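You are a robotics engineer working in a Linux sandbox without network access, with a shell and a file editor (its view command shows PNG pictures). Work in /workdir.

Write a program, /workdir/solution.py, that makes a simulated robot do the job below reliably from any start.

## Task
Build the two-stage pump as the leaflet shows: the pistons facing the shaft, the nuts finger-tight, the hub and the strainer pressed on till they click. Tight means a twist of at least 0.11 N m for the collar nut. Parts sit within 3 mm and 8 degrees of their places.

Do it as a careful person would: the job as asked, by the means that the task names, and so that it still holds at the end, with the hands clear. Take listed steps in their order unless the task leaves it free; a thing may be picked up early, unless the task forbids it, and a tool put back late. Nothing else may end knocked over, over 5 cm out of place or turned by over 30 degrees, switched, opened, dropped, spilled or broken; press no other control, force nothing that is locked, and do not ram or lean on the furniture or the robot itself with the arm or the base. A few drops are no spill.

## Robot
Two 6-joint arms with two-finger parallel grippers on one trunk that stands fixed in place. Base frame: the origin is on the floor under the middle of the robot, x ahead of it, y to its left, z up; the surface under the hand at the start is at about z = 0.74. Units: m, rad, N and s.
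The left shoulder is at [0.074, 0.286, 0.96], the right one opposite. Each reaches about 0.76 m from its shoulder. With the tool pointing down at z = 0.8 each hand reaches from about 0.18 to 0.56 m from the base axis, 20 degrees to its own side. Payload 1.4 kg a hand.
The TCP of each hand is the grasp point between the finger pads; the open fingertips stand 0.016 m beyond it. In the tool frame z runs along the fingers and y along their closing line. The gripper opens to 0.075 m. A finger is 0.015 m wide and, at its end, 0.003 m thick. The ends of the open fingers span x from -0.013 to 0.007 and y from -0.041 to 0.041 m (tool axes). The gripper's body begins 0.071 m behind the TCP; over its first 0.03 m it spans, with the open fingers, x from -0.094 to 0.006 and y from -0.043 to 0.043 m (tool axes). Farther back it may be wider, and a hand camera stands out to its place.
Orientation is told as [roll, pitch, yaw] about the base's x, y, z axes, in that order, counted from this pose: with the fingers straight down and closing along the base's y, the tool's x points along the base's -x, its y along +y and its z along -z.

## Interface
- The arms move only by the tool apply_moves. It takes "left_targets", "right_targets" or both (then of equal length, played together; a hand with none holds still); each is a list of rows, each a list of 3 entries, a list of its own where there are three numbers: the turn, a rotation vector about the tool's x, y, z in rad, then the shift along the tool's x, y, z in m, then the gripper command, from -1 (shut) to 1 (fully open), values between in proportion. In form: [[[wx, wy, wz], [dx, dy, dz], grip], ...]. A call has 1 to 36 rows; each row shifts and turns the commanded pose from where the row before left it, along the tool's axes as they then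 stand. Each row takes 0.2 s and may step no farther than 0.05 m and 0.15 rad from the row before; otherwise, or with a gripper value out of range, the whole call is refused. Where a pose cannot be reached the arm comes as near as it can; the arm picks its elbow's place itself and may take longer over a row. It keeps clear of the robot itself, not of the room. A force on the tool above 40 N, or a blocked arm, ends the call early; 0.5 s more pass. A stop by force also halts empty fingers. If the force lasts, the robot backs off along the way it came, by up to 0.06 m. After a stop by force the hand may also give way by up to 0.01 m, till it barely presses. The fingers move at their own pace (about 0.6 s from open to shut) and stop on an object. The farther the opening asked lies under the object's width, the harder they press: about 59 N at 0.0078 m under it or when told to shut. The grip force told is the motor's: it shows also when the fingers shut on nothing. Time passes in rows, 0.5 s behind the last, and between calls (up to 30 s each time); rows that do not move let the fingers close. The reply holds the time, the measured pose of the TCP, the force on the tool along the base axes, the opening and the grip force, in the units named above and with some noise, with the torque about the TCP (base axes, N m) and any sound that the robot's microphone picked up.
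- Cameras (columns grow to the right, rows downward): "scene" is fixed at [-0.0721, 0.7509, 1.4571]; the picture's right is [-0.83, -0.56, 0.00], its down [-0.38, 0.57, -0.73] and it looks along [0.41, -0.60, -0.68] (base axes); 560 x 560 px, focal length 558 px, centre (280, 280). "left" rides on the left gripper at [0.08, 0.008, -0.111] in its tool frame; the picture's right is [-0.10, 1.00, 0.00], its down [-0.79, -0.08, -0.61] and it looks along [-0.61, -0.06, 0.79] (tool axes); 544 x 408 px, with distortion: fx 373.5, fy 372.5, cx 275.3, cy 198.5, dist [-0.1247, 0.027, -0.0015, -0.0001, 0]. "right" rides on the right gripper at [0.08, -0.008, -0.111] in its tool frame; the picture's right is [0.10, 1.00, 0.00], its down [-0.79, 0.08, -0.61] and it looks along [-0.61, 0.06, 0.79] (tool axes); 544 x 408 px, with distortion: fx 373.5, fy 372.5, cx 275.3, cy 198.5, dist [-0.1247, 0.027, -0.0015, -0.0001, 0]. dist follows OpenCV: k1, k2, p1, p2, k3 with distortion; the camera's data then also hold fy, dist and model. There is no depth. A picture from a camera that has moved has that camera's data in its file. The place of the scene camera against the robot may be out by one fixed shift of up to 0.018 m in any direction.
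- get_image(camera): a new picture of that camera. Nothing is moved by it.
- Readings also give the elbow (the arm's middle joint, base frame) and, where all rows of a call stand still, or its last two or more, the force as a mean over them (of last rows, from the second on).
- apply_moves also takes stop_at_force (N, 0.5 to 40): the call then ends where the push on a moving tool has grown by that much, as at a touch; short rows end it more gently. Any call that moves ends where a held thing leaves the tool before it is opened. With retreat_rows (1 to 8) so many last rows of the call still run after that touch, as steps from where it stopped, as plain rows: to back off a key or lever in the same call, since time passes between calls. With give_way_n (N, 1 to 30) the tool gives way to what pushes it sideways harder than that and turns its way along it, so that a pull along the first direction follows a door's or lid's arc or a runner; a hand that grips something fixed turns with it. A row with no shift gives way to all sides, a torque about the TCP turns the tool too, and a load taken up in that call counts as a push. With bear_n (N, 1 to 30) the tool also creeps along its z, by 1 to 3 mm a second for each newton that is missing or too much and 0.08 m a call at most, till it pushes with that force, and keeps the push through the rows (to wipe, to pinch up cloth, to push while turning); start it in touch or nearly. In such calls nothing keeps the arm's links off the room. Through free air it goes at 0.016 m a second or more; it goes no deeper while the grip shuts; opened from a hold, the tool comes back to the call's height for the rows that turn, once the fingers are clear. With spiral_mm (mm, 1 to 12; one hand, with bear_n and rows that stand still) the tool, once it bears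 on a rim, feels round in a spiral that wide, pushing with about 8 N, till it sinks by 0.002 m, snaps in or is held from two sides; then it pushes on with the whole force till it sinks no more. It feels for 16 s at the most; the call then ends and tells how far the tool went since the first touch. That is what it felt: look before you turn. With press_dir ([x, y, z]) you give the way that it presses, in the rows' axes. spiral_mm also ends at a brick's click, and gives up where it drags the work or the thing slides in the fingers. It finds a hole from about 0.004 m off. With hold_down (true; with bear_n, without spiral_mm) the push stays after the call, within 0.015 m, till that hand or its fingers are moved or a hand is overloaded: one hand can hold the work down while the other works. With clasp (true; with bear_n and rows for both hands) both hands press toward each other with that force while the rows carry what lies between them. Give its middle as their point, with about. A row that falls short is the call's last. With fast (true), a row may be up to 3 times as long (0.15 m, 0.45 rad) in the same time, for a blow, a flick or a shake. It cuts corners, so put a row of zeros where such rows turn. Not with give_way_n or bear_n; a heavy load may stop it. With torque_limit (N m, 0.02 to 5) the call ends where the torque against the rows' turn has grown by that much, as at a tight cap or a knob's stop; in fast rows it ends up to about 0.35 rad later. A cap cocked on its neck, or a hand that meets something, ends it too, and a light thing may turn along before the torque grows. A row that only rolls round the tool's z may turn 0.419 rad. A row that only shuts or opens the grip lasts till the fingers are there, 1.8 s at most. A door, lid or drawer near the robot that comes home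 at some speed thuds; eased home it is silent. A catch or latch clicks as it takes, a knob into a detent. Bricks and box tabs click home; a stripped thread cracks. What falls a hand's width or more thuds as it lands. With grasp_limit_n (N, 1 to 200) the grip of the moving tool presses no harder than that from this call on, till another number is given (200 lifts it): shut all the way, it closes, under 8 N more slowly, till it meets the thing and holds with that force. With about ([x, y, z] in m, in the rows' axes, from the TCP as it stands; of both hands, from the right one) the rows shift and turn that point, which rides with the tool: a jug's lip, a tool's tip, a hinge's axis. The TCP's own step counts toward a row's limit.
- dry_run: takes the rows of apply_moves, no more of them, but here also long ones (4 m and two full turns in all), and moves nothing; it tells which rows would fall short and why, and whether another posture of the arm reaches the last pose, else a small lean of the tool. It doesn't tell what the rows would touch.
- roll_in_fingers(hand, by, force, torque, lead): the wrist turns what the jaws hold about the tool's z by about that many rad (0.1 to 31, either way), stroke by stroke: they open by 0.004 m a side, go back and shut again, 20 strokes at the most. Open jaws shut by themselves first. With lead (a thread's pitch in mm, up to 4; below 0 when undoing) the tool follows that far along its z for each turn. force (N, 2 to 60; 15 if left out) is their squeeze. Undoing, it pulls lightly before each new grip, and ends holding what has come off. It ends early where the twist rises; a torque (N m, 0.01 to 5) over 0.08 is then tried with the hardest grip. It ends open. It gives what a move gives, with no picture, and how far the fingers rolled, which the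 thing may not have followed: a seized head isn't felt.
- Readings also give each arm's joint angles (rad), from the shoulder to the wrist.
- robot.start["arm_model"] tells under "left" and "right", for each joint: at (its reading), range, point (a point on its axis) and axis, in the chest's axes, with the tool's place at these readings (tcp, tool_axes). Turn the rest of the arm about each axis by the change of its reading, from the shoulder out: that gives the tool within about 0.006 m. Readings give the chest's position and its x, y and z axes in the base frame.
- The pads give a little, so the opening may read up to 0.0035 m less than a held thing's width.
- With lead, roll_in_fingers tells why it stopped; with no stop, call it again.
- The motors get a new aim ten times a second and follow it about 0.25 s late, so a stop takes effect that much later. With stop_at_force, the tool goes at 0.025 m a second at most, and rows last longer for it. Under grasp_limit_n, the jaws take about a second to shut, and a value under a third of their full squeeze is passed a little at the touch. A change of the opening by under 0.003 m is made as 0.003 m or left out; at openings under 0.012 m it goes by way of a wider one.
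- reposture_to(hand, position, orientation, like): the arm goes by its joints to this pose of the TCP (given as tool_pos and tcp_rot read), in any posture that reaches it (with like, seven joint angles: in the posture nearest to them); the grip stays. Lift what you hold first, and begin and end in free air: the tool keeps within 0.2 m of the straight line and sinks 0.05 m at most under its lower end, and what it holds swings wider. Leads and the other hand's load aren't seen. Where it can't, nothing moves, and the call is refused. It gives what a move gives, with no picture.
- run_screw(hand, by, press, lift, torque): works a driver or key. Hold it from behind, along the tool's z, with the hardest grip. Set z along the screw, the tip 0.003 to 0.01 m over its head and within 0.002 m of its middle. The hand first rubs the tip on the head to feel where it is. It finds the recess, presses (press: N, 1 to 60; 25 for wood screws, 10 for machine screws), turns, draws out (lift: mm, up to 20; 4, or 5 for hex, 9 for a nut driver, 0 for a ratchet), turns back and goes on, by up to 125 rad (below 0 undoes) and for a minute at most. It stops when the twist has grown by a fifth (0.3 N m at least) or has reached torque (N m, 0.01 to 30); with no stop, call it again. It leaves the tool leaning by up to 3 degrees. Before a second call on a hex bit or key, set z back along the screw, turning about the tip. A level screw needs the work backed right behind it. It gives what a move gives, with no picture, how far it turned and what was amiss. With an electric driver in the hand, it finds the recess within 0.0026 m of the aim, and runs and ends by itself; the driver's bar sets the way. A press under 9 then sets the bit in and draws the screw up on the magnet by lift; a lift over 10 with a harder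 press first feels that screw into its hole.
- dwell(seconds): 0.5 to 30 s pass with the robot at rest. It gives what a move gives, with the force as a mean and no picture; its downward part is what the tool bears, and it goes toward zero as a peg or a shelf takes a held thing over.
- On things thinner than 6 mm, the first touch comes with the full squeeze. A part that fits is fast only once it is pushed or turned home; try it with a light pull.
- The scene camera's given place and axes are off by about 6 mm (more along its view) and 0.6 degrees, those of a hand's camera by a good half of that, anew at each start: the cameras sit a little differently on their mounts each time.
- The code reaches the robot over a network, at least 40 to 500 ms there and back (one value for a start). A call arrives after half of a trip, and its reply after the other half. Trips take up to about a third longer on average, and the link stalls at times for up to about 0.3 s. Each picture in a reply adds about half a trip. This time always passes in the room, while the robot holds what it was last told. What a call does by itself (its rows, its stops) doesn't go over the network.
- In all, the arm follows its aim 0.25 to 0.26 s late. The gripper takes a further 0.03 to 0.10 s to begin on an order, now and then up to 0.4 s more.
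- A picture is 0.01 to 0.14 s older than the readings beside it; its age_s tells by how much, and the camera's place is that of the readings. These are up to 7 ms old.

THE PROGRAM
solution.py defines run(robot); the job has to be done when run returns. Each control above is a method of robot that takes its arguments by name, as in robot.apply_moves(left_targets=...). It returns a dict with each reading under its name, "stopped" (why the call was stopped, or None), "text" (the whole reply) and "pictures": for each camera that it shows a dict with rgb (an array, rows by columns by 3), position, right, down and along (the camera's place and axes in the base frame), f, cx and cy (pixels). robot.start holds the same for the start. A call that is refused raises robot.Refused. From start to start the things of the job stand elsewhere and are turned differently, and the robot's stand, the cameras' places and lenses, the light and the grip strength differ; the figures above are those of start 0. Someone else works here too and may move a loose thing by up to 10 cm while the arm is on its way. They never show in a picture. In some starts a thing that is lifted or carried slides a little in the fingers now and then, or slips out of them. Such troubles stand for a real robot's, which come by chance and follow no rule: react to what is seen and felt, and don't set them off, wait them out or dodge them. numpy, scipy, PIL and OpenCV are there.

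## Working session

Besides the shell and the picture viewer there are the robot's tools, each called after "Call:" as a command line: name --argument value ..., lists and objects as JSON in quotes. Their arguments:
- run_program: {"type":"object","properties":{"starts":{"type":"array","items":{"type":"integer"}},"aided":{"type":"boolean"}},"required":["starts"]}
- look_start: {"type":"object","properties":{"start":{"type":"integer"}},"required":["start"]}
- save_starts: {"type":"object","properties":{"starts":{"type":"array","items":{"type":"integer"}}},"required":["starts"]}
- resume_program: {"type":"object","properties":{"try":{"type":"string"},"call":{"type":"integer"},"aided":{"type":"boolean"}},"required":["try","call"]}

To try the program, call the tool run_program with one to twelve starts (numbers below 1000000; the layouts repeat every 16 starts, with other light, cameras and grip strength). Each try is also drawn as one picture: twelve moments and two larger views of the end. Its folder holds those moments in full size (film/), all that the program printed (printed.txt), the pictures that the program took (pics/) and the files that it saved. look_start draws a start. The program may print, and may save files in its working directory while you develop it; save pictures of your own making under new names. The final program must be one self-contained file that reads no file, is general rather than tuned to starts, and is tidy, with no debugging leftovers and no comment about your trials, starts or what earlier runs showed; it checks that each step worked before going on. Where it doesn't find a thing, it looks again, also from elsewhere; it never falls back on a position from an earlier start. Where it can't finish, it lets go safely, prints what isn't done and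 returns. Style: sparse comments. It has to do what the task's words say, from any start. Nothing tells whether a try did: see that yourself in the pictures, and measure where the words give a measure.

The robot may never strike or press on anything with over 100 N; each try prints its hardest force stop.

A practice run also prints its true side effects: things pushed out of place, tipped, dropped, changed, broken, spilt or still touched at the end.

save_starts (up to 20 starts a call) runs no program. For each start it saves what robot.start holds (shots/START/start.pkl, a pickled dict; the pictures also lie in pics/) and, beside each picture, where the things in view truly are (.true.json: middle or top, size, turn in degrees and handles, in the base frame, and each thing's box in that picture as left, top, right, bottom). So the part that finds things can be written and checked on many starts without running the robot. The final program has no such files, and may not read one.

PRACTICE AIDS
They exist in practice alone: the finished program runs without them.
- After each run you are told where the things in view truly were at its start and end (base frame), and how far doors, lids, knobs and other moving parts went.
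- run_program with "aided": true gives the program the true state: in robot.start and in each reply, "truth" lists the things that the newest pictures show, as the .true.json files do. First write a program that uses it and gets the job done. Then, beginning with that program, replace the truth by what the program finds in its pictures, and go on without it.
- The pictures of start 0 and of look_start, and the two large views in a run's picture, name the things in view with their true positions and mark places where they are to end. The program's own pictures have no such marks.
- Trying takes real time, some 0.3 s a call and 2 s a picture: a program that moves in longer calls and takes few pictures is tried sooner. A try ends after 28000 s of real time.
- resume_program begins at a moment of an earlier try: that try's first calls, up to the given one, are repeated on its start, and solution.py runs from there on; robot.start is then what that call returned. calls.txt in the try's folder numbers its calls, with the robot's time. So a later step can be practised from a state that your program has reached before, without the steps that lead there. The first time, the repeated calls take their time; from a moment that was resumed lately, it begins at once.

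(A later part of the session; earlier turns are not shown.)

```bash
cd /workdir && python dev/vv.py 030_start28 165 167 170 176 178 180 182 184 186 -n 3 && cat src/50_scene.py
```

```text
17
# ---------------------------------------------------------------- what stands on the table

class Grasp:
    """A tool pose in a part's frame, with the opening that holds the part and the one that passes it. Fingers that
    meet the part aslant stand `skew` wider till it turns with them; then `slant` changes its pose in the hand."""

    def __init__(self, pose, width, opening, price=0.0, skew=0.0, slant=None):
        self.pose, self.width, self.opening, self.price, self.skew, self.slant = pose, width, opening, price, skew, slant

    def moved(self, move, price=0.0):
        return Grasp(move @ self.pose, self.width, self.opening, self.price + price, self.skew, self.slant)


class Grip:
    """Two faces of a part, `width` apart along y about `at`, that the fingertips may pass from `top` down to `low`,
    the lower finger of a rolled hand down to `deep`. The part offers them again turned by each of `yaws`."""

    def __init__(self, width, low, top, yaws=range(0, 360, 10), at=(0, 0), slack=4.5, deep=None):
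        self.width, self.low, self.top, self.slack, self.deep = np.array([width, low, top, slack, deep or low]) * MM
        self.yaws, self.at = np.array(yaws) * DEG, np.array(at) * MM

    def grasps(self, yaws, pitch, roll=0.0, flip=0.0, rise=0.0, price=0.0):
        """A positive pitch leans the hand toward its camera; a roll lifts one finger above the other."""
        cos, sin = math.cos(roll), math.sin(roll)
        depth = self.top - self.low - rise
        if roll:
            depth = min(self.top - self.deep - rise - self.slack * sin, (self.width * sin + 9 * MM) / cos)
        width, bite = self.width * cos + depth * sin, depth * cos - self.width * sin
        rotation = rot(X * roll) @ rot(Z * flip) @ rot(-Y * pitch) @ DOWN
        crossing = np.r_[np.clip(6 * math.sin(pitch), -4, 4) * MM, 0, TIP - max(abs(pitch) - 0.7, 0) * 8 * MM]
        drop = (6 * MM - abs(crossing[0])) * abs(math.sin(pitch))
        middle = np.r_[self.at + [0, (width * cos - self.width) / 2], self.top - depth + width * sin / 2 + drop]
        pose, price = frame(middle - rotation @ crossing, rotation), price + max(0.0, 6 - bite / MM) * 0.5
        square = turned(pose, -X * roll, np.r_[self.at + [0, self.width / 2], self.top])
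        square[1, 3] = self.at[1]
        grasp = Grasp(pose, self.width, width + 2 * self.slack, price, width - self.width, inv(square) @ pose)
        return [grasp.moved(flat(yaw=yaw)) for yaw in yaws if bite > 2.4 * MM]

    def side_grasps(self, down):
        """For a part on its side, in whose frame `down` points down; the fingers close about level."""
        grasps = []
        for yaw in self.yaws[np.abs(polar(1.0, self.yaws + math.pi / 2) @ down[:2]) < 0.25]:
            line = rot(Z * yaw) @ Y
            along = unit(down - line * (down @ line))
            for closing in (line, -line)[:1 if len(self.yaws) > 30 else 2]:
                for pitch in np.arange(-50, 58, 6) * DEG:
                    rotation = rot(-closing * pitch) @ np.c_[np.cross(closing, along), closing, along]
                    for height in np.linspace(self.low + 2 * MM, self.top - 4 * MM, 3):
                        for bite, price in ((8 * MM, 1.0), (4.5 * MM, 1.7)):
                            place = rot(Z * yaw) @ np.r_[self.at, height] - rotation @ [5 * MM * math.sin(pitch), 0, TIP - bite]
                            grasps.append(Grasp(frame(place, rotation), self.width, self.width + 2 * self.slack,
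                                                price + 6 * abs(down @ line)))
        return grasps


class Wall(Grip):
    """The grip with one finger in a ring's bore, which takes only so much of the finger's widening end."""

    def __init__(self, outer, bore, low, top):
        inner, self.bore = math.sqrt(bore ** 2 - 7 ** 2), bore * MM
        super().__init__(outer - inner, low, top, range(0, 360, 15), (0, -(outer + inner) / 2), 2.8)

    def grasps(self, yaws, pitch, roll=0.0, flip=0.0, rise=0.0, price=0.0):
        side = round(math.cos(flip))
        for more in np.arange(12) * MM:
            for grasp in super().grasps([0], pitch, roll, flip, rise + more, price):
                end = carry(grasp.pose, FINGERS[side].points + Y * side * grasp.opening / 2 + Z * MM)
                end = end[end[:, 2] < self.top + MM, :2]
                centring = -X * (end[:, 0].max() + end[:, 0].min()) / 2
                if norm(end + centring[:2]).max() < self.bore - 1.2 * MM and np.ptp(end[:, 0]) < 1.65 * self.bore:
                    return [grasp.moved(flat(yaw=yaw) @ frame(centring), 8 * roll) for yaw in yaws]
        return []

    def side_grasps(self, down):
        return []


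class Kind:
    """A sort of part. It looks the same after a turn by `period` (0: round). It is fitted by its first grip.
    It may be found `lying` at a tilt, and after a fall at any tilt up to `tumble`, on the sides given by `spins`.
    A flat part may have a `bore`, opening at that height, by which it can be dragged."""

    def __init__(self, name, pieces, count, period, grips, lying=0, tumble=180, spins=(0,), bore=0, step=1.2):
        self.name, self.count, self.period, self.grips, self.bore = name, count, period * DEG, grips, bore * MM
        self.shape = Shape(pieces, step, step / 2.4)
        self.skin, self.cloud = self.shape.skin(0.75 * step), self.shape.skin(4)
        self.height, self.radius = self.shape.high[2], norm(self.shape.hull[:, :2]).max()
        self.crown = self.cloud[self.cloud[:, 2] > 0.4 * self.height]
        usual = [(0, 0)] + [(lying, spins[0])] * (lying > 0)
        others = [(tilt, spin) for tilt in range(18, tumble + 1, 18) for spin in spins[:1 if tilt == 180 else None]]
        self.usual = len(usual)
        self.rests = [self.rest(rot(Y * tilt * DEG) @ rot(Z * spin * DEG)) for tilt, spin in usual + others]

    def rest(self, rotation):
        """The pose on level ground with the middle over the origin."""
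        pose = frame(rotation=rotation) @ frame(-self.shape.middle)
        return shifted(pose, -Z * carry(pose, self.shape.hull)[:, 2].min())


IDLER = Kind("idler gear", gear() + rod(6, 20, 41.5, 1.5, GREY), 1, 36,
             [Grip(12, 26, 40, deep=24.8), Grip(34.5, 13, 23.4, range(0, 360, 12))], spins=[18])
SHAFT = Kind("drive shaft", shaft(), 1, 36, [Grip(15, 62, 87)], lying=98, tumble=126, spins=[18])
PLATE = Kind("port plate", port_plate(), 1, 360, [Grip(37, 9, 17.6), Wall(18.4, 11.8, 8, 17.6)], tumble=36, bore=17.6)
ECCENTRIC = Kind("eccentric bearing", bearing(20, 16.4, 12.6, 9.85, 13.8, WARM), 1, 0,
                 [Grip(40, 3, 13.8), Wall(20, 9.85, 1, 13.8)], tumble=90, bore=13.8)
PISTON = Kind("piston element", piston(), 3, 360,
              [Grip(24, 11, 25.7, (0, 180), (-1, 0), deep=3), Grip(39.1, 10, 22, (90,), (0, 5.1))],
              spins=(90, 270, 0, 180))
CARRIER = Kind("bearing carrier", carrier(), 1, 120, [Grip(43, 10, 19), Wall(21.4, 17.85, 8.5, 19)],
               tumble=54, spins=(0, 30, 60, 90), bore=10)
NUT = Kind("collar nut", nut(), 3, 60,
           [Grip(13, 7, 16, range(30, 360, 60), deep=3), Grip(14, 5, 16, range(0, 180, 15), slack=3.8, deep=3)])
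BEARING = Kind("shaft bearing", bearing(17.5, 14.8, 10.5, 7.7, 10.8, GREY), 1, 0,
               [Grip(35, 4.4, 10.8, deep=2.2)], tumble=90, bore=10.8)
SPACER = Kind("bronze spacer", [Prism(circle(11.9), 0, 9.7, WARM, rims=(0.6, 1)), hole(circle(7.8), 0, 9.7, rims=(0.3, 1))],
              1, 0, [Grip(24, 2.5, 9.7)], tumble=90, bore=9.7)
HUB = Kind("coupling hub", hub(), 1, 120, [Grip(40, 3.5, 13), Grip(8.7, 14, 24, (90, 210, 330), (0, -15.3), 3.5)],
           spins=(0, 30, 60, 90))
STRAINER = Kind("suction strainer", strainer(), 1, 0, [Grip(35, 30, 52, deep=18)], lying=90)
SPIDER = Kind("drive spider", spider(), 1, 60,
              [Grip(40, 3.5, 10.3, range(0, 360, 60)), Grip(6.3, 0.5, 10.3, range(30, 360, 60), (18, 0), 3)],
              tumble=90, spins=(0, 30))
BOARD = Kind("gear board", gear_board(), 1, 180, [], tumble=0, step=2.5)
KINDS = [BOARD, PLATE, CARRIER, SHAFT, STRAINER, IDLER, ECCENTRIC, HUB, SPIDER, BEARING, PISTON, SPACER, NUT]
HOUSING = Shape(housing(), 2.5, 1.0)
HOUSING_SKIN = HOUSING.skin(1.0)
PLATE_HOLES, PLATE_BOSS = Shape(plate_holes()), Shape([Prism(circle(18.4), 7, 17.6)])


class Part:
    def __init__(self, kind, pose):
        self.kind, self.pose, self.fitted = kind, pose, False
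        self.belief, self.range, self.lift, self.spins = 5.0, 0.0, 0.0, 0.0

    @property
    def solid(self):
        return self.kind.shape, self.pose

    @property
    def middle(self):
        return carry(self.pose, self.kind.shape.middle)

    @property
    def upright(self):
        return tilt_of(self.pose) < LEVEL


class Relief:
    """The height of everything over the table. Where the hand is above it, it can also come and go straight up."""
    CELL, CORNER, SIZE = 1.5 * MM, np.array([-0.1, -0.8]), (740, 1070)

    def __init__(self, clouds=(), base=None):
        self.heights = np.full(self.SIZE, TABLE, np.float32) if base is None else base.heights.copy()
        for cloud in clouds:
            np.maximum.at(self.heights, self.cells(cloud), cloud[:, 2].astype(np.float32))
        self._grown = {}

    def cells(self, points):
        cell = np.clip((points[..., :2] - self.CORNER) / self.CELL, 0, np.array(self.SIZE) - 1).astype(np.int32)
        return cell[..., 0], cell[..., 1]

    def grown(self, margin):
        if margin not in self._grown:
            size = 2 * round(margin * MM / self.CELL) + 1
            self._grown[margin] = cv2.dilate(self.heights, cv2.getStructuringElement(cv2.MORPH_ELLIPSE, (size, size)))
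        return self._grown[margin]

    def hides(self, eyes, point):
        """Whether something stands between each eye and the point."""
        lines = point + (eyes - point)[:, None] * np.linspace(0, 0.9, 50)[:, None]
        return (self.grown(1.5)[self.cells(lines)] > lines[..., 2]).any(1)

    def rise(self, poses, cloud, margin):
        """How far each pose would have to rise for the cloud to clear all that is within `margin` mm sideways."""
        heights, result = self.grown(margin), [np.zeros(0)]
        for first in range(0, len(poses), 200):
            some = np.asarray(poses[first:first + 200], np.float32)
            points = cloud.astype(np.float32) @ some[:, :3, :3].transpose(0, 2, 1) + some[:, None, :3, 3]
            result.append((heights[self.cells(points)] - points[..., 2]).max(1))
        return np.concatenate(result)


def slab(x0, x1, y0, y1, height):
    grid = np.mgrid[x0:x1:MM, y0:y1:MM].reshape(2, -1).T
    return np.c_[grid, np.full(len(grid), height)]


class Scene:
    """The pump and the parts. `guesses` holds all that was ever sighted, `parts` the likeliest set of them.
    Parts of the `astray` kinds may lie on anything and in any way."""

    def __init__(self):
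        self.pump, self.guesses, self.parts, self.astray = None, [], [], set()
        self.ground = Relief([slab(-0.1, 0.155, -0.435, 0.435, 0.845)])
        self.floor = self.ground

    def on_pump(self, x=0.0, y=0.0, z=0.0, yaw=0.0):
        return self.pump @ flat(x * MM, y * MM, z * MM, yaw)

    def by_pump(self, part, within=0.14):
        return norm(carry(inv(self.pump), part.middle)[:2]) < within

    @staticmethod
    def in_reach(spot):
        return 0.16 < spot[0] < 0.73 and abs(spot[1]) < 0.62

    def loose(self, kind=None):
        return [part for part in self.parts if not part.fitted and kind in (None, part.kind)]

    def fitted(self, kind=None):
        return [part for part in self.parts if part.fitted and kind in (None, part.kind)]

    def missing(self):
        return [kind for kind in KINDS if sum(part.kind is kind and part.belief > 0.8 for part in self.parts) < kind.count]

    def fixed(self):
        return [(HOUSING, self.pump)] + [part.solid for part in self.fitted()]

    def solids(self, without=()):
        return [(HOUSING, self.pump)] + [part.solid for part in self.parts if part not in without]

    def sort_out(self):
        self.guesses, self.parts = [part for part in self.guesses if part.belief > 0], []
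        for part in sorted(self.guesses, key=lambda part: -part.belief - 10 * part.fitted):
            inside = any(other.kind.shape.envelops(carry(inv(other.pose) @ part.pose, part.kind.cloud)).mean() > 0.25
                         for other in self.loose() if norm(other.middle - part.middle) < 0.12)
            if part.fitted or not inside and sum(other.kind is part.kind for other in self.parts) < part.kind.count:
                self.parts.append(part)
        self.floor = Relief(self.skins([part for part in self.loose() if part.kind is not BOARD]), self.ground)

    def lose(self, part):
        self.guesses = [other for other in self.guesses if other.kind is not part.kind or other in self.parts]
        part.belief, part.fitted = 0, False
        self.sort_out()

    def floor_for(self, kind):
        if kind in self.astray and kind is not BOARD:
            return Relief(self.skins(self.loose(kind)), self.ground)
        return self.ground if kind is BOARD else self.floor

    def footings(self, kind, pose, eye, floor):
        """The poses along the line of sight at which the part would rest on the floor."""
        middle, level = carry(pose, kind.shape.middle), tilt_of(pose) < LEVEL
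        foot = carry(pose, kind.shape.hull)[:, 2].min()
        slide = (eye - middle) / (eye - middle)[2]
        track = middle + slide * (TABLE - foot + np.arange(0, 0.1, 0.002))[:, None]
        reach = np.vstack([np.zeros(2), polar(kind.radius * 0.8, turns(90))])[:5 if kind in self.astray else 1]
        heights = np.unique(floor.heights[floor.cells(track[:, None, :2] + reach)].round(3))
        last = 0.0
        for height in heights if level else np.r_[TABLE, heights]:
            placed = shifted(pose, slide * (height - foot))
            cloud = carry(placed, kind.cloud)
            gap = cloud[:, 2] - floor.heights[floor.cells(cloud)]
            borne = abs(floor.heights[floor.cells(carry(placed, kind.shape.middle))] - height) < MM
            if kind in self.astray or not level:
                borne = (np.abs(gap) < 2 * MM).mean() > 0.1 if level else gap.min() < 6 * MM
            if borne and (gap < -4 * MM).mean() < 0.1 and height > last + (2 if level else 7) * MM:
                last = height
                yield placed

    def skins(self, without):
        return [carry(self.pump, HOUSING_SKIN)] + [carry(part.pose, part.kind.skin) for part in self.parts
                                                   if part not in without]

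    def relief(self, without=()):
        """All that is known, with a ramp behind it where the leaflet may lean."""
        relief = Relief(self.skins(without), self.ground)
        xs, ys = (Relief.CORNER[k] + Relief.CELL * np.arange(Relief.SIZE[k]) for k in (0, 1))
        foot = np.where(np.abs(ys - self.pump[1, 3]) < 0.4, max(0.6, self.pump[0, 3] + 0.16), 0.8)
        for part in self.loose():
            beside = np.abs(ys - part.middle[1]) < 0.12
            foot[beside] = np.maximum(foot[beside], part.middle[0] + part.kind.radius + 0.025)
        relief.heights = np.maximum(relief.heights, np.clip(TABLE + 1.7 * (xs[:, None] - foot), 0, 1.03), dtype=np.float32)
        return relief

    def free_spots(self, part):
        """Places well clear of everything else, within the patch of table on which things were found."""
        grid = np.mgrid[0.2:0.6:0.02, -0.5:0.5:0.02].reshape(2, -1).T
        grid = grid[(grid @ self.patch[:, :2].T + self.patch[:, 2] < -part.kind.radius / 2).all(1)]
        relief = self.relief([part])
        room = cv2.distanceTransform((relief.heights < TABLE + MM).astype(np.uint8), cv2.DIST_L2, 5) * Relief.CELL
        room = room[relief.cells(grid)] - part.kind.radius
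        return grid[room > 0.022], room[room > 0.022]
```

View /workdir/tmp/v.png

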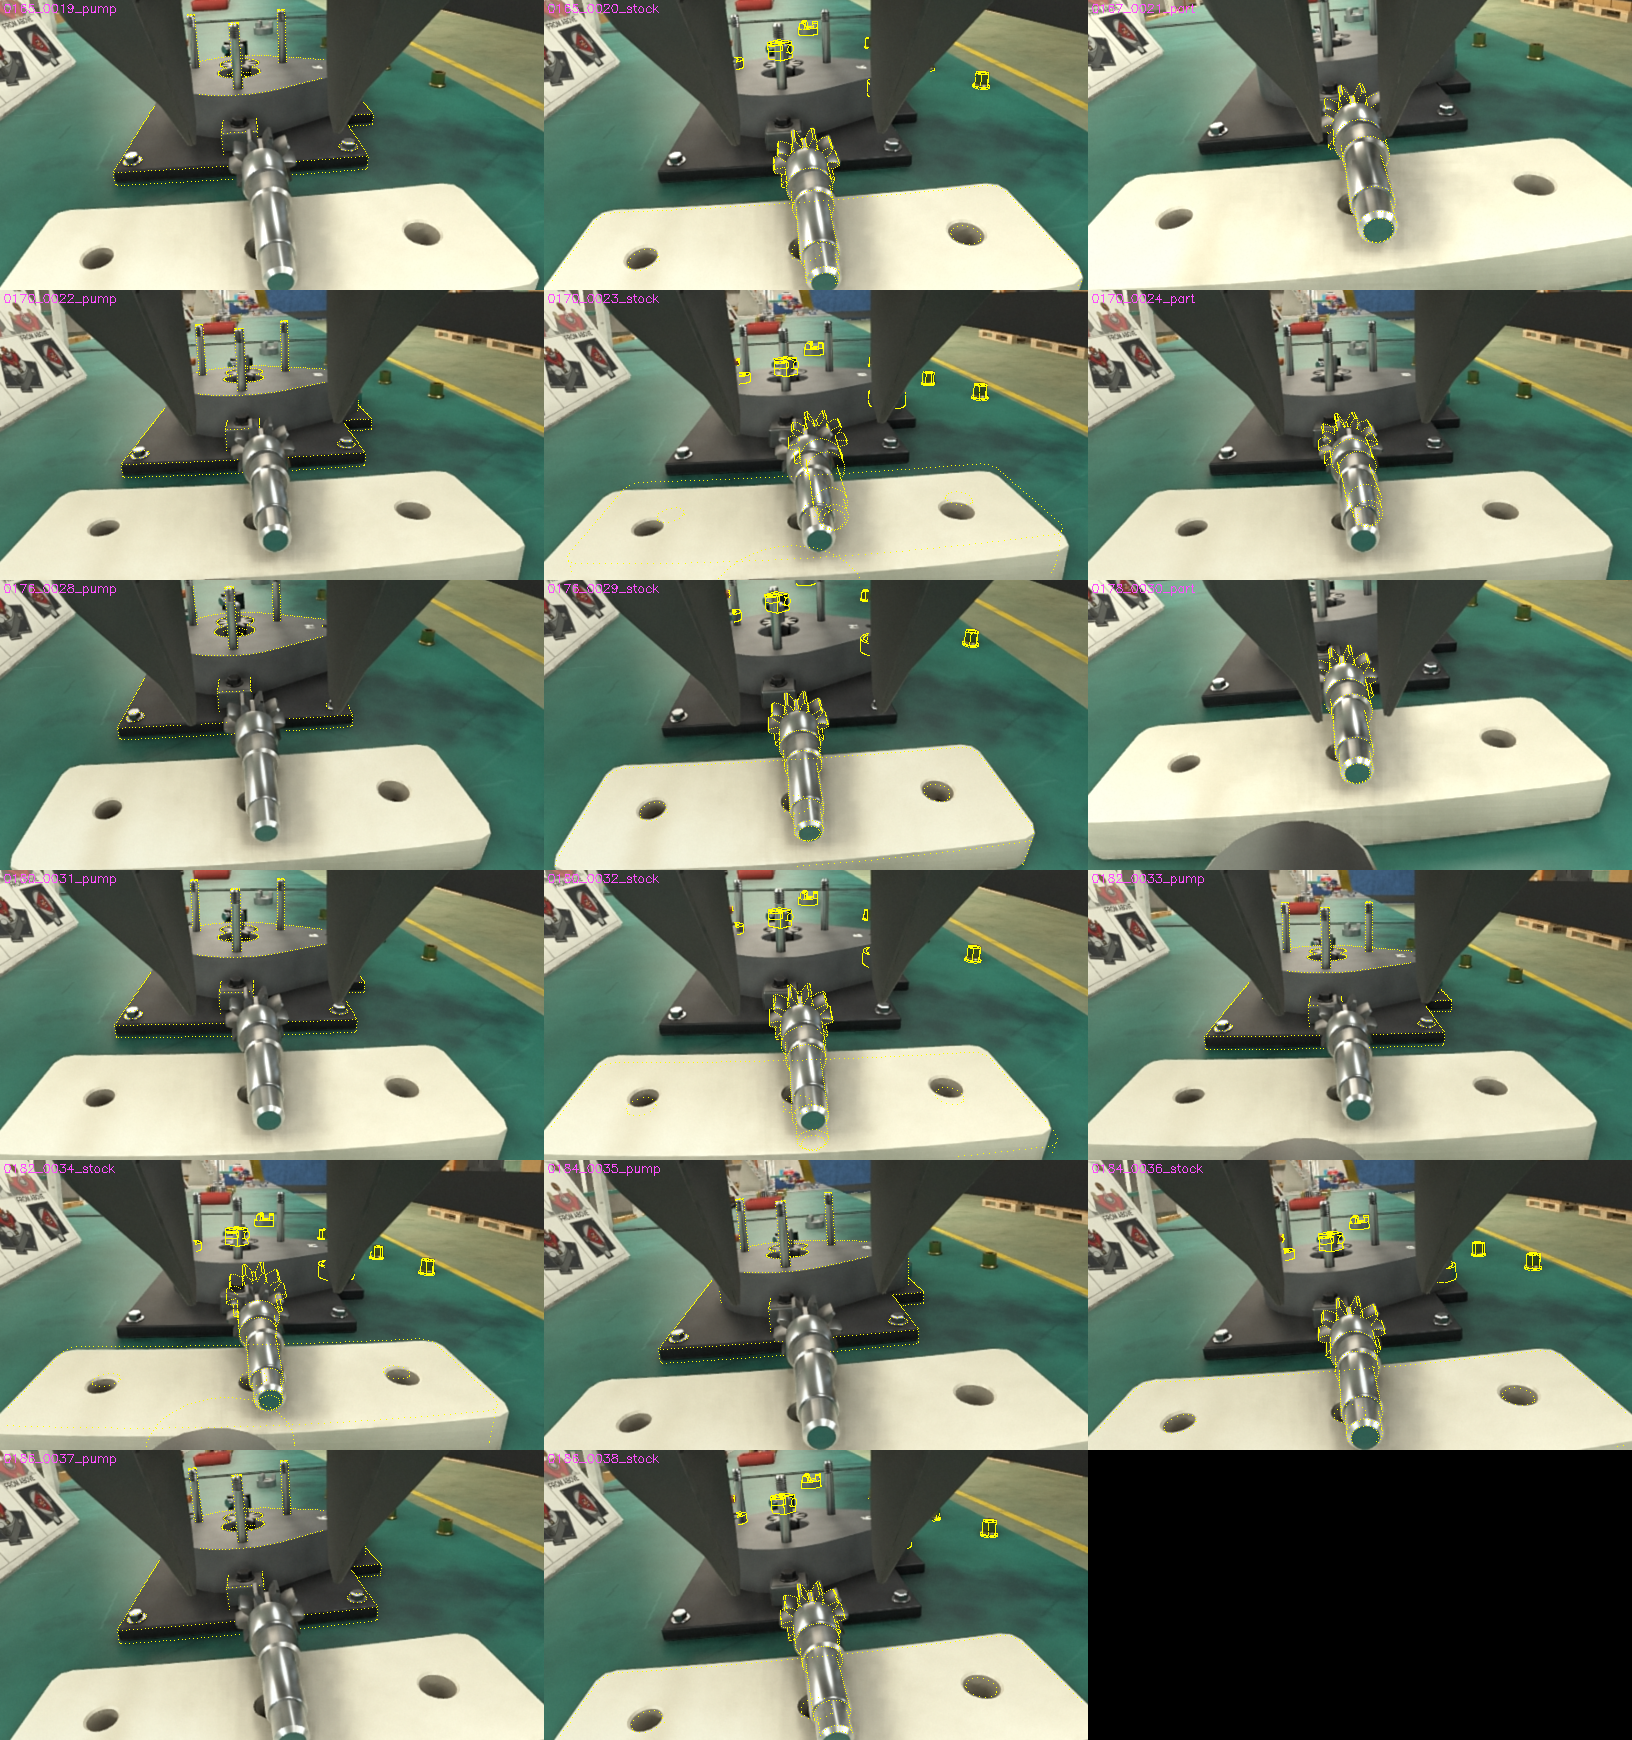

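```bash
cd /workdir && cat src/55_detect.py src/70_survey.py; ls runs/025_start12 runs/024_start12 | head -30; cat dev/lib.py
```

```text
# ---------------------------------------------------------------- finding parts in a picture

EDGE_SAMPLES, TINT_SAMPLES, TILE = 56, 12, 24
SHIFTS = np.mgrid[-12:13:2, -12:13:2].reshape(2, -1).T


def spaced(weights, count):
    total = np.cumsum(weights)
    return np.searchsorted(total, (np.arange(count) + 0.5) * total[-1] / count)


@functools.cache
def looks(kind, rest, elevation):
    """Poses of a resting part at many turns, with the edges and tints that a camera on the -x side sees of each."""
    shape, pose = kind.shape, kind.rests[rest]
    period = 2 * math.pi if rest else 0 if kind is PLATE else kind.period
    step = 0.0055 if period < math.pi else 0.004 if (kind, rest) == (SHAFT, 1) else 0.008
    count = int(period * max(shape.radius, 0.02) / step) + 1
    rows = []
    for yaw in np.arange(count) * period / count:
        placed = flat(yaw=yaw) @ pose
        middle = carry(placed, shape.middle)
        eye = carry(inv(placed), middle + 0.27 * rot(Y * elevation * DEG) @ -X)
        edges = shape.outline(eye)
        length = norm(np.cross(shape.tangents[edges], unit(eye - shape.points[edges])))
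        edges = edges[spaced(shape.weights[edges] ** 2 * length, EDGE_SAMPLES)]
        tints = shape.true_colours(eye, placed[2, :3])
        tints = tints if len(tints) else np.array([0])
        tints = tints[spaced(np.bincount(shape.patches[tints])[shape.patches[tints]] ** -0.7, TINT_SAMPLES)]
        points = carry(placed, np.vstack([shape.points[edges], shape.spots[tints]])) - middle
        rows.append((shifted(placed, -middle), middle[2], points, shape.tangents[edges] @ placed[:3, :3].T,
                     shape.colours[tints]))
    return [np.array(column) for column in zip(*rows)]


def glare(kind, lying):
    """A lying shaft mirrors the mat, so less of its outline shows."""
    return 0.06 * bool(kind is SHAFT and lying)


def unexplained(view, known):
    """The picture's layers without the edges of the known solids."""
    layers = view.layers()
    marks = np.zeros((8, *layers.shape[1:]), np.uint8)
    for shape, pose in known:
        _, _, pixels, normals, _ = view.edges(shape, pose)
        marks[layer_of(normals), pixels[:, 1].round().astype(int), pixels[:, 0].round().astype(int)] = 1
    marks = np.array([cv2.dilate(mark, np.ones((7, 7))) for mark in marks]) > 0
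    marks = marks | np.roll(marks, 1, 0) | np.roll(marks, -1, 0)
    layers[:8][marks] = np.minimum(layers[:8][marks], 0.15)
    layers[8:] -= 1
    return layers


def suspects(view, wanted, known, area, level=TABLE):
    """Rough poses about that level, with scores, at which the wanted (kind, rest) pairs match the picture."""
    view = view.shrunk(min(1.0, (view.pose[2, 3] - level) / 0.26))
    layers, eye, border = unexplained(view, known), view.pose[:3, 3], 16
    busy = cv2.blur((layers[:8].max(0) > 0.6).astype(np.float32), (2 * TILE, 2 * TILE)) > 0.05
    layers = np.pad(layers.astype(np.float32), ((0, 0), (border, border), (border, border)))
    strides = np.array([1, layers.shape[2]])
    weights = np.r_[np.full(EDGE_SAMPLES, 1 / EDGE_SAMPLES), np.full(TINT_SAMPLES, 0.3 / TINT_SAMPLES)].astype(np.float32)
    tiles = np.mgrid[TILE // 2:busy.shape[1]:TILE, TILE // 2:busy.shape[0]:TILE].reshape(2, -1).T
    tiles = tiles[busy[tiles[:, 1], tiles[:, 0]]]
    spots, found = view.on_level(tiles, level + 0.012), []
    for tile, spot in zip(tiles, spots):
        ray = unit(spot - eye)
        if norm(spot - eye) > 0.43 or not area(spot):
            continue
        bearing = flat(yaw=math.atan2(ray[1], ray[0]))
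        sets = [looks(kind, rest, 8 * round(math.asin(-ray[2]) / DEG / 8)) for kind, rest in wanted]
        poses, heights, points, tangents, tints = (np.concatenate(column) for column in zip(*sets))
        heights = heights + level + 0.003
        points = carry(bearing, points) + (eye + ray * ((heights - eye[2]) / ray[2])[:, None])[:, None]
        pixels, normals, _ = view.normals(points[:, :EDGE_SAMPLES], carry(bearing, tangents))
        pixels = np.concatenate([pixels, view.pixels(points[:, EDGE_SAMPLES:])], 1)
        seen = view.shows(pixels, 0)
        cells = np.round(pixels + border).astype(int) @ strides + np.c_[layer_of(normals), tints] * layers[0].size
        cells = np.where(seen, cells, 0)
        scores = np.einsum("ij,ijk->ik", weights * seen, layers.take(cells[..., None] + SHIFTS @ strides, mode="clip"))
        scores /= np.maximum(seen @ weights / weights.sum(), 0.7)[:, None]
        first = 0
        for (kind, rest), one in zip(wanted, sets):
            own = scores[first:first + len(one[0])]
            k, shift = np.unravel_index(own.argmax(), own.shape)
            if own[k, shift] > 0.38 - glare(kind, rest):
                middle = view.on_level(tile + SHIFTS[shift], heights[first + k])[0]
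                found.append((own[k, shift], kind, rest, shifted(bearing @ poses[first + k], middle)))
            first += len(own)
    kept = []
    for suspect in sorted(found, key=lambda row: -row[0]):
        score, kind, rest, pose = suspect
        middle = carry(pose, kind.shape.middle)
        near = [other for other in kept if norm(carry(other[3], other[1].shape.middle) - middle) < 0.014]
        odd = rest >= kind.usual
        if odd and (sum(other[2] >= other[1].usual for other in kept) > 11 or sum(other[1] is kind for other in near) > 3):
            continue
        if not any(other[1:3] == (kind, rest) or other[0] > score + 0.15 for other in near):
            kept.append(suspect)
    return kept


def tint_match(view, kind, pose, others):
    """How well the part's coloured faces show their colours; the worst face counts most."""
    shape = kind.shape
    index = shape.true_colours(carry(inv(pose), view.pose[:3, 3]), pose[2, :3])
    index = index[view.clear(carry(pose, shape.spots[index] + shape.spot_normals[index] * 1.5 * MM), others)]
    columns, rows = view.pixels(carry(pose, shape.spots[index])).T.round().astype(int)
    shown = view.tints[shape.colours[index] - WARM, rows % view.rgb.shape[0], columns % view.rgb.shape[1]]
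    patches = shape.patches[index]
    return min([(shown[patches == patch].sum() + 3) / ((patches == patch).sum() + 3) for patch in set(patches)] + [1])


def refit(view, kind, pose, others, spread):
    """Fits a resting part whose place is known to about `spread` mm."""
    about = frame(carry(pose, kind.shape.middle))
    far = 2.6 * spread * MM * view.focal[0] / norm(about[:3, 3] - view.pose[:3, 3])
    reaches = [reach for reach in (12, 7, 4) if reach < far] + [3, 2]
    if tilt_of(pose) < LEVEL:
        sigma = sizes((spread, spread, 2), (0, 0, 6 if kind.period and kind is not PLATE else 0))
        return Fit([(view, kind.shape, pose, others)], about, sigma, reaches)
    sigma, best = sizes((spread, spread, 3), 6), None
    for spin in turns(72 if kind is SHAFT else 360):
        fit = Fit([(view, kind.shape, pose @ flat(yaw=spin), others)], about, sigma, [max(reaches[0], 6), *reaches[1:]])
        fit.move = fit.move @ pose @ flat(yaw=spin) @ inv(pose)
        best = fit if best is None or fit.quality > best.quality else best
    for _ in range(2 if best.quality > 0.22 else 0):
        fit = best_fit([(view, kind.shape, best.move @ pose, others)], about, sigma, (4, 3, 2), scatter(sizes(1.5, 3), 7))
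        gain, fit.move = fit.quality - best.quality, fit.move @ best.move
        best = fit
        if gain < 0.03:
            break
    return best


def spin_scores(view, marks, poses, others):
    """How much of the marks is seen in the picture, for each of their poses."""
    scores = []
    for pose in poses:
        _, _, pixels, normals, weight = view.edges(marks, pose, others)
        offsets, strength = view.crossings(pixels, normals, 2) if len(weight) else (np.zeros((0, 1)), 0)
        scores.append(weight @ ((strength * np.exp(-0.5 * offsets ** 2)).max(1) - 0.15))
    return np.array(scores)


def spin_plate(view, part, others):
    """Turns the port plate's model till its holes lie on those in the pictures."""
    yaws, level = np.arange(120) * 3 * DEG, part.pose @ flat(yaw=-yaw_of(part.pose))
    boss = [(PLATE_BOSS, part.pose)]
    part.spins = 0.7 * part.spins + spin_scores(view, PLATE_HOLES, [level @ flat(yaw=yaw) for yaw in yaws], others + boss)
    part.pose = level @ flat(yaw=yaws[part.spins.argmax()])
    part.pose = Fit([(view, PLATE_HOLES, part.pose, others + boss)], part.pose, sizes(0, (0, 0, 2)), (3, 2)).move @ part.pose


def candidates(view, scene):
    """Kinds and rough poses for the loose parts in a picture."""
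    kinds = [kind for kind in KINDS if len(scene.fitted(kind)) < kind.count]
    astray = [(kind, rest) for kind in kinds if kind in scene.astray for rest in range(len(kind.rests))]
    found = suspects(view, [(kind, rest) for kind in kinds for rest in range(kind.usual)], scene.fixed(), scene.in_reach)
    if astray:
        known = scene.solids([part for part in scene.loose() if part.kind in scene.astray and not (part.upright and part.belief > 3)])
        found += suspects(view, astray, known, scene.in_reach)
        for level in TABLE + np.array([0.045, 0.08]):
            found += suspects(view, astray, known, lambda spot: scene.floor.grown(15)[scene.floor.cells(spot)] > level - 0.02, level)
    for _, kind, _, rough in found:
        yield kind, rough
        if kind is PISTON and tilt_of(rough) < LEVEL or kind is STRAINER and abs(rough[2, 2]) < 0.1:
            yield kind, turned(rough, Z * math.pi, carry(rough, X * -1.5 * MM if kind is PISTON else kind.shape.middle))


def sightings(view, scene):
    """The loose parts that a picture shows, the surest first."""
    known, found, eye, floor_for = scene.fixed(), [], view.pose[:3, 3], functools.cache(scene.floor_for)
    for kind, rough in candidates(view, scene):
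        for placed in scene.footings(kind, rough, eye, floor_for(kind)):
            fit = refit(view, kind, placed, known, 2)
            part = Part(kind, fit.move @ placed)
            part.lift, part.range = fit.state[2], norm(part.middle - eye)
            match = min(fit.quality, fit.weakest + 0.12) + glare(kind, tilt_of(placed) > 1)
            part.belief = (match - 0.25) * math.sqrt(min(fit.count, 500)) / 5
            if tilt_of(placed) > LEVEL:
                part.belief *= 0.9 * (not part.upright)
            if part.belief > 0.25:
                part.belief *= min(1, 1.4 * tint_match(view, kind, part.pose, known)) ** 2
                found += [part] * bool(part.belief > 0.25)
    kept = []
    for part in sorted(found, key=lambda part: -part.belief):
        cloud = carry(part.pose, part.kind.cloud)
        outlines = [cv2.convexHull(view.pixels(carry(other.pose, other.kind.shape.hull)).astype(np.float32))
                    for other in kept if other.kind is not BOARD or part.kind is BOARD or part.middle[2] < TABLE + 0.02]
        samples = view.pixels(cloud[::max(1, len(cloud) // 40)]).tolist()
        if np.mean([any(cv2.pointPolygonTest(outline, sample, False) > 0 for outline in outlines) for sample in samples]) < 0.45:
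            kept.append(part)
    return kept


def take_stock(view, scene, close=False):
    """Updates the loose parts by a picture; a close one is trusted over what was known. Returns those it shows."""
    seen, shifts = [], []
    for new in sightings(view, scene):
        new.pose = shifted(new.pose, -Z * new.lift * new.upright)
        twins = [part for part in scene.guesses if part.kind is new.kind and part not in seen and not part.fitted
                 and norm(part.middle - new.middle) < 0.018 and part.pose[:3, 2] @ new.pose[:3, 2] > 0.9
                 and part.upright == new.upright]
        part = twins[0] if twins else new
        if twins:
            shifts.append(new.middle - part.middle)
            if new.range < part.range or close and new.range < 0.3:
                spin = yaw_of(inv(new.pose) @ part.pose) * new.upright
                rest = wrap(spin, part.kind.period) if part.kind.period and part.kind is not PLATE else 0
                part.pose = new.pose @ flat(yaw=spin - rest)
                part.range = new.range
            part.belief, part.lift = min(part.belief + new.belief, 5), new.lift
        else:
            scene.guesses.append(new)
        if part.kind is PLATE:
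            new.spins = part.spins
            spin_plate(view, new, scene.fixed())
            part.spins, part.pose = new.spins, part.pose @ flat(yaw=yaw_of(inv(part.pose) @ new.pose))
        seen.append(part)
    for part in [part for part in scene.guesses if not part.fitted and part not in seen]:
        if close and shifts and norm(part.middle - view.tool[:3, 3]) < 0.16 and not scene.by_pump(part):
            part.pose = shifted(part.pose, np.median(shifts, 0) * [1, 1, 0])
        others = scene.solids([part] + [other for other in scene.parts if other not in seen and not other.fitted
                                        and norm(other.middle - part.middle) < 0.02])
        if norm(part.middle - view.pose[:3, 3]) < 0.36 and view.clear(carry(part.pose, part.kind.crown), others).mean() > 0.85:
            if refit(view, part.kind, part.pose, others, 3).quality < 0.35 - glare(part.kind, not part.upright):
                part.belief = part.belief * 0.4 - 0.3
    scene.sort_out()
    return seen
# ---------------------------------------------------------------- looking around

def heading_of(arm, point):
    away = np.asarray(point)[:2] - arm.chain.shoulder[:2]
    return math.atan2(away[1], away[0])


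def gaze(arm, point, height, rotation):
    """The tool pose at that height from which the camera sees the point beside the fingertips."""
    ray, eye = rotation @ [-0.42, 0, 0.91], rotation @ arm.mount[:3, 3]
    return frame(point - ray * (point[2] - height - eye[2]) / ray[2] - eye, rotation)


def leaning(heading, yaw, outward, sideways=0.0):
    return rot(Z * heading) @ rot([sideways, -outward, 0]) @ rot(Z * yaw) @ DOWN


def scan_for_pump(view):
    """Likely poses of the pump housing, the best first."""
    offsets = np.mgrid[-0.16:0.16:0.004, -0.2:0.2:0.004].reshape(2, -1).T
    found, layers = [], view.layers()
    for yaw in np.arange(-20, 21, 5) * DEG:
        pose = flat(0.45, 0.04, TABLE, yaw)
        _, points, _, normals, _ = (column[::4] for column in view.edges(HOUSING, pose))
        pixels = view.pixels(points + np.pad(offsets, ((0, 0), (0, 1)))[:, None])
        cell = np.clip(np.round(pixels), 0, np.array(view.rgb.shape[1::-1]) - 1).astype(int)
        score = (layers[layer_of(normals), cell[..., 1], cell[..., 0]] * view.shows(pixels)).mean(1)
        for _ in range(3):
            k = score.argmax()
            found.append((score[k], shifted(pose, np.r_[offsets[k], 0])))
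            score[norm(offsets - offsets[k]) < 0.015] = -1
    return [pose for _, pose in sorted(found, key=lambda pair: -pair[0])[:10]]


class Survey:
    """Finds the pump, measures both arms against it, and finds the parts."""

    def __init__(self, arms, scene):
        self.arms, self.scene, self.views, self.round = arms, scene, [], 0
        self.blanket = Relief([slab(0.1, 0.7, -0.7, 0.7, 0.86), slab(0.66, 0.9, -0.7, 0.7, 0.95),
                               slab(0.71, 0.9, -0.7, 0.7, 1.05)], scene.ground)

    def cover(self):
        """Heights that also clear the parts whose places aren't known."""
        return self.blanket if self.scene.pump is None else Relief(self.scene.skins(()), self.blanket)

    def park(self, arm, relief):
        heading = math.copysign(55 * DEG, arm.chain.shoulder[1])
        pose = frame(np.r_[arm.chain.shoulder[:2] + polar(0.27, heading), 0.96], leaning(heading, 0, 0.1))
        if norm(arm.pose[:3, 3] - pose[:3, 3]) > 0.03:
            arm.travel(pose, relief)

    def make_way(self, arm, relief):
        for other in self.arms:
            if other is not arm:
                self.park(other, relief)

    def visit(self, arm, pose):
        """The view from a tool pose, or None if the arm can't get there."""
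        for known in (False, True)[:1 + bool(self.scene.parts)]:
            with contextlib.suppress(Trouble):
                relief = self.scene.relief() if known else self.cover()
                self.make_way(arm, relief)
                arm.travel(pose, relief)
                return arm.look()
        return None

    def peek(self, arm, point, yaw, height, outward=0.0, sideways=0.0):
        poses = np.array([gaze(arm, point, height, leaning(heading_of(arm, point), yaw * DEG, outward + more, sideways))
                          for more in np.arange(0, 0.5, 0.05)])
        able = np.flatnonzero(arm.chain.solve(poses)[1] > 0.05)
        return self.visit(arm, poses[able[0]]) if len(able) else None

    def measure_camera(self, arm):
        views = [arm.look()]
        for width in (0.04, 0.015):
            arm.open(width)
            views.append(arm.look())
        quality = arm.find_mount(views)
        note("mount", arm.side, quality, untwist(inv(arm.told_mount) @ arm.mount) * 1e3)  #dbg
        arm.open(0)
        arm.sight = arm.look()

    def first_sight(self, arm, view):
        """Fits the pump while the arm's errors are still unknown."""
        fits = []
        for pose in scan_for_pump(view):
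            about = pose @ frame(Z * 0.03)
            fit = best_fit([(view, HOUSING, pose, ())], about, sizes(20, 4), (12, 8, 5, 3, 2), scatter(sizes(4, 3), 4), 0.55)
            fits.append((fit.quality, fit.move @ pose))
            if fit.quality > 0.55:
                break
        quality, pose = max(fits, key=lambda pair: pair[0])
        note("first sight", arm.side, quality, untwist(pose))  #dbg
        if quality < 0.47:
            return False
        if self.scene.pump is None:
            self.scene.pump = flat(*pose[:2, 3], TABLE, yaw_of(pose))
        fit = Fit([(view, HOUSING, pose, ())], frame(view.tool[:3, 3]), sizes(10, 3), (3, 2))
        arm.chain.learn(view.joints, view.reading, self.scene.pump @ inv(fit.move @ pose) @ view.tool, fit.info)
        return True

    def measure_arm(self, arm):
        rounds = [(0, 0.96, 0.15, 0), (-45, 0.89, 0.45, 0.1), (-90, 0.95, 0.1, -0.12), (-50, 0.9, -0.1, 0.12),
                  (-5, 0.89, 0.4, -0.12), (40, 0.97, 0.35, 0.15), (90, 0.9, 0.2, -0.05), (35, 0.9, 0.0, -0.12)]
        for stance in rounds:
            view = self.peek(arm, np.r_[(0.45, 0.04) if self.scene.pump is None else self.scene.pump[:2, 3], 0.78], *stance)
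            if not view:
                continue
            self.views.append(view)
            if not arm.chain.sightings:
                self.first_sight(arm, view)
                continue
            fit = best_fit([(view, HOUSING, self.scene.pump, ())], frame(view.tool[:3, 3]), sizes(10, 2),
                           (12, 8, 5, 3, 2), scatter(sizes(3, 1), 8), 0.55)
            note("pump", arm.side, fit.quality, fit.state * 1e3)  #dbg
            if fit.quality > 0.45:
                arm.adjust(view, fit)
        if len(arm.chain.sightings) < 4:
            raise Failure("the pump housing can't be found")

    def centre_on_robot(self):
        """Moves the pump in the model to where it leaves the shoulders at their given places."""
        given = np.array([arm.chain.shoulder for arm in self.arms])
        found = np.array([carry(arm.chain.base, arm.chain.shoulder) for arm in self.arms])
        turn = wrap(math.atan2(*np.diff(given, axis=0)[0, 1::-1]) - math.atan2(*np.diff(found, axis=0)[0, 1::-1]))
        move = flat(*given.mean(0)[:2], 0, turn) @ flat(*-found.mean(0)[:2])
        self.scene.pump = move @ self.scene.pump
        for arm in self.arms:
            arm.chain.rebase(move)
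            arm.offset = np.eye(4)

    def worth(self, view, spots):
        """How well a view shows each of the spots."""
        rays = view.pose[:3, 3] - spots
        seen = view.shows(view.pixels(spots + 0.02 * np.array([X, Y, -X, -Y, 2 * Z])[:, None])).all(0)
        seen &= view.clear(spots, [(HOUSING, self.scene.pump)])
        return seen * np.minimum(1, (0.31 / norm(rays)) ** 2 * unit(rays)[:, 2] / 0.8) * (norm(rays) < 0.4)

    def viewpoints(self, spots, need):
        """Arms and tool poses that show each of the spots as well as it needs."""
        options, worth = [], []
        for arm in self.arms:
            poses = np.array([frame(np.r_[arm.chain.shoulder[:2] + polar(radius, heading), 0.91],
                                    leaning(heading, yaw * DEG, outward))
                              for heading in (np.arange(-90, 91, 15) + 6 * self.round % 15) * DEG
                              for radius in (0.2, 0.27, 0.34, 0.41, 0.48)
                              for yaw in np.arange(-80, 81, 40) + 17 * self.round % 40 - 17 for outward in (-0.25, 0, 0.25)])
            view = copy.copy(arm.sight)
            for pose in poses[(self.blanket.rise(poses, hand_cloud(0), MARGIN) < -0.01) & (strain(arm, poses) < 0.9)]:
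                view.pose = pose @ arm.mount
                options.append((arm, pose))
                worth.append(self.worth(view, spots))
        worth, chosen = np.array(worth), []
        while (gain := np.minimum(worth, need).sum(1)).max() > 0.012 * len(spots):
            chosen.append(options[gain.argmax()])
            need = np.maximum(need - worth[gain.argmax()], 0)
            worth[gain.argmax()] = 0
        note("views", len(chosen), need.mean(), (need > 0.3).mean())  #dbg
        return sorted(chosen, key=lambda option: -heading_of(option[0], option[1][:, 3]) * option[0].chain.shoulder[1])

    def locate(self, arm, view, shift=3, turn=1):
        """Corrects the tool's pose by the pump, if the view shows enough of it."""
        scene = self.scene
        marks = [(HOUSING, scene.pump)] + [part.solid for kind in (PLATE, CARRIER) for part in scene.fitted(kind)]
        if not view.shows(view.pixels(carry(scene.pump, HOUSING.points[::20]))).mean() > 0.15:
            return False
        others = self.nearby(arm, view)
        sights = [(view, shape, pose, [other for other in others if other[1] is not pose]) for shape, pose in marks]
        sigma = sizes(shift, turn)
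        fit = best_fit(sights, frame(view.tool[:3, 3]), sigma, (9, 4, 2), scatter(sigma * 0.6, 4), 0.5)
        note("  pump", fit.quality, fit.count, fit.state * 1e3, fit.spread * 1e3)  #dbg
        found = fit.quality > 0.42 and fit.weakest > 0.25 and fit.count > 60
        if found:
            arm.adjust(view, fit)
        show(view, "pump", sights)  #dbg
        return found

    def nearby(self, arm, view, without=()):
        """The solids that may hide something in this arm's view."""
        held = [(arm.load.kind.shape, view.tool @ arm.hold)] if arm.load and arm.load not in without else []
        return held + [solid for solid in self.scene.solids([arm.load, *without])
                       if norm(solid[1][:2, 3] - view.tool[:2, 3]) < 0.16 + solid[0].radius]

    def tour(self, spots, need, done):
        """Looks over the spots till `done()` says that it is enough."""
        chosen = self.viewpoints(spots, need)
        self.round += 1
        for arm in sorted(self.arms, key=lambda arm: -sum(owner is arm for owner, _ in chosen)):
            for pose in (pose for owner, pose in chosen if owner is arm and not done()):
                if view := self.visit(arm, pose):
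                    self.locate(arm, view)
                    take_stock(view, self.scene)
                    show(view, "stock", [(view, *part.solid, ()) for part in self.scene.loose()])  #dbg
        return done()

    def spots(self, centre=(0.44, 0.03), span=(0.24, 0.53)):
        grid = np.mgrid[-span[0]:span[0]:0.025, -span[1]:span[1]:0.025].reshape(2, -1).T + centre
        grid = grid[np.array([self.scene.in_reach(spot) for spot in grid])]
        return np.c_[grid, self.scene.floor.heights[self.scene.floor.cells(grid)] + 0.012]

    def find_parts(self):
        scene, spots = self.scene, self.spots()
        need = np.full(len(spots), 0.75)
        while self.views:
            view = self.views.pop()
            view.arm.place(view)
            if len(self.views) % 2 and self.locate(view.arm, view):
                take_stock(view, scene)
                need = np.maximum(need - self.worth(view, spots) * 0.7, 0)
        for attempt in range(3):
            scene.astray = set(scene.missing() if attempt > 1 else ())
            if self.tour(spots, need, lambda: not scene.missing()):
                break
            note("missing", [kind.name for kind in scene.missing()])  #dbg
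            need = np.full(len(spots), 0.9)
        corners = carry(scene.pump, HOUSING.hull)[:, :2]
        scene.patch = ConvexHull(np.vstack([corners] + [part.middle[:2] for part in scene.parts])).equations

    def search(self, kind, place):
        """Looks for a part that has gone: first around its last place, then everywhere."""
        def done():
            return kind not in self.scene.missing()

        self.scene.astray.add(kind)
        note("SEARCH", kind.name, place)  #dbg
        for spots in (self.spots(place[:2], (0.08, 0.08)), self.spots(place[:2], (0.15, 0.15)), self.spots(), self.spots()):
            if done() or len(spots) and self.tour(spots, np.full(len(spots), 1.3), done):
                return
        if not self.scene.loose(kind):
            raise Failure(f"no {kind.name} can be found")

    def calibrate(self):
        for arm in self.arms:
            self.park(arm, self.blanket)
            self.measure_camera(arm)
        for arm in self.arms:
            self.measure_arm(arm)
        for _ in range(3):
            self.centre_on_robot()
        self.scene.sort_out()
        note("pump at", untwist(self.scene.pump), [arm.chain.errors * 1e3 for arm in self.arms])  #dbg
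runs/024_start12:
calls.txt
film
film.png
pics
printed.txt
solution.py

runs/025_start12:
calls.txt
film
film.png
pics
printed.txt
solution.py
import glob,sys,os,time
sys.path.insert(0,'/workdir/dev')
from dl import *
for _f in sorted(glob.glob('/workdir/src/*.py')):
    exec(compile(open(_f).read(),_f,'exec'),globals())
exec(compile(open('/workdir/dev/dbg.py').read(),'dbg.py','exec'),globals())
def overlay(v,items,s=2,roi=None,col=(255,255,0)):
    im=cv2.resize(v.rgb,None,fx=s,fy=s,interpolation=cv2.INTER_CUBIC)
    for it in items:
        _,_,px,n,w=v.edges(it[0],it[1],it[2] if len(it)>2 else ())
        for u in px:
            q=np.round((u+0.5)*s-0.5).astype(int)
            if s>=4: cv2.circle(im,tuple(int(a) for a in q),1,col,-1)
            else: im[max(q[1],0):q[1]+1+(s>2),max(q[0],0):q[0]+1+(s>2)]=col
    if roi is not None:
        c,r=roi; c=np.round(np.array(c)*s).astype(int); r=int(r*s); im=np.pad(im,((r,r),(r,r),(0,0)))[max(c[1],0):max(c[1],0)+2*r,max(c[0],0):max(c[0],0)+2*r]
    return im[::-1,::-1]
def state(run,tag='survey'):
    global REC
    class R: n=0
    REC=R(); job=load_state(glob.glob(f'/workdir/runs/{run}*/state_{tag}.pkl')[0]); REC=None
    job.scene.__dict__.setdefault('astray',set())
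    for a in job.arms: a.offset=np.eye(4)
    for v in job.survey.views: v.arm.place(v)
    return job
def score_scene(sc,truth,verbose=True):
    TP=truth_parts([t for t in truth if t['name']!='gear board']); pairs=[]
    for q in TP:
        c=[(norm((p.middle-q.middle)[:2]),i) for i,p in enumerate(sc.parts) if p.kind is q.kind]
        if c and min(c)[0]<.04: pairs.append((q,sc.parts[min(c)[1]]))
        else: print('MISSING',q.kind.name,q.middle)
    a=np.array([q.middle[:2] for q,p in pairs]); b=np.array([p.middle[:2] for q,p in pairs]); u,_,vt=np.linalg.svd((b-b.mean(0)).T@(a-a.mean(0))); R=u@vt
    e=(b-b.mean(0))-(a-a.mean(0))@R.T; th=math.atan2(R[1,0],R[0,0]); out=[]
    for (q,p),d in zip(pairs,e):
        dy=wrap(yaw_of(p.pose)-yaw_of(q.pose)-th,q.kind.period)/DEG if q.kind.period and q.upright else math.acos(np.clip(p.pose[:3,2]@q.pose[:3,2],-1,1))/DEG
        out.append('%s b%.1f e%.0f z%.0f y%.0f'%(q.kind.name.split()[-1][:4],p.belief,norm(d)*1e3,(p.middle-q.middle)[2]*1e3,dy))
    if verbose: print(' | '.join(out))
    print('extra',[(p.kind.name,round(p.belief,1),p.middle.round(2)) for p in sc.guesses if p not in [b for a,b in pairs]])
def view_of(run,pat,job=None):
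    f=sorted(glob.glob(glob.glob('/workdir/runs/%s*'%run)[0]+'/v/%s'%pat))[0]; v=pickle.load(open(f,'rb'))
    V=View.__new__(View); V.__dict__.update(v['cam']); V.rgb=v['rgb']; V._slopes=V._tints=None; V.opening=v['opening']; V.pose=v['mount']
    mask=np.zeros(V.rgb.shape[:2],np.uint8)
    for side,shape in FINGERS.items():
        for wedge in shape.pieces: cv2.fillConvexPoly(mask,cv2.convexHull(np.round(V.pixels(wedge.corners()*MM+Y*side*V.opening/2)).astype(np.int32)),1)
    V.blocked=cv2.dilate(mask,np.ones((5,5),np.uint8))>0; V.pose=v['pose']; V.tool=v['tool']; V.rec=v
    if job: V.arm=job.arms[v['side']=='right']
    return V
```

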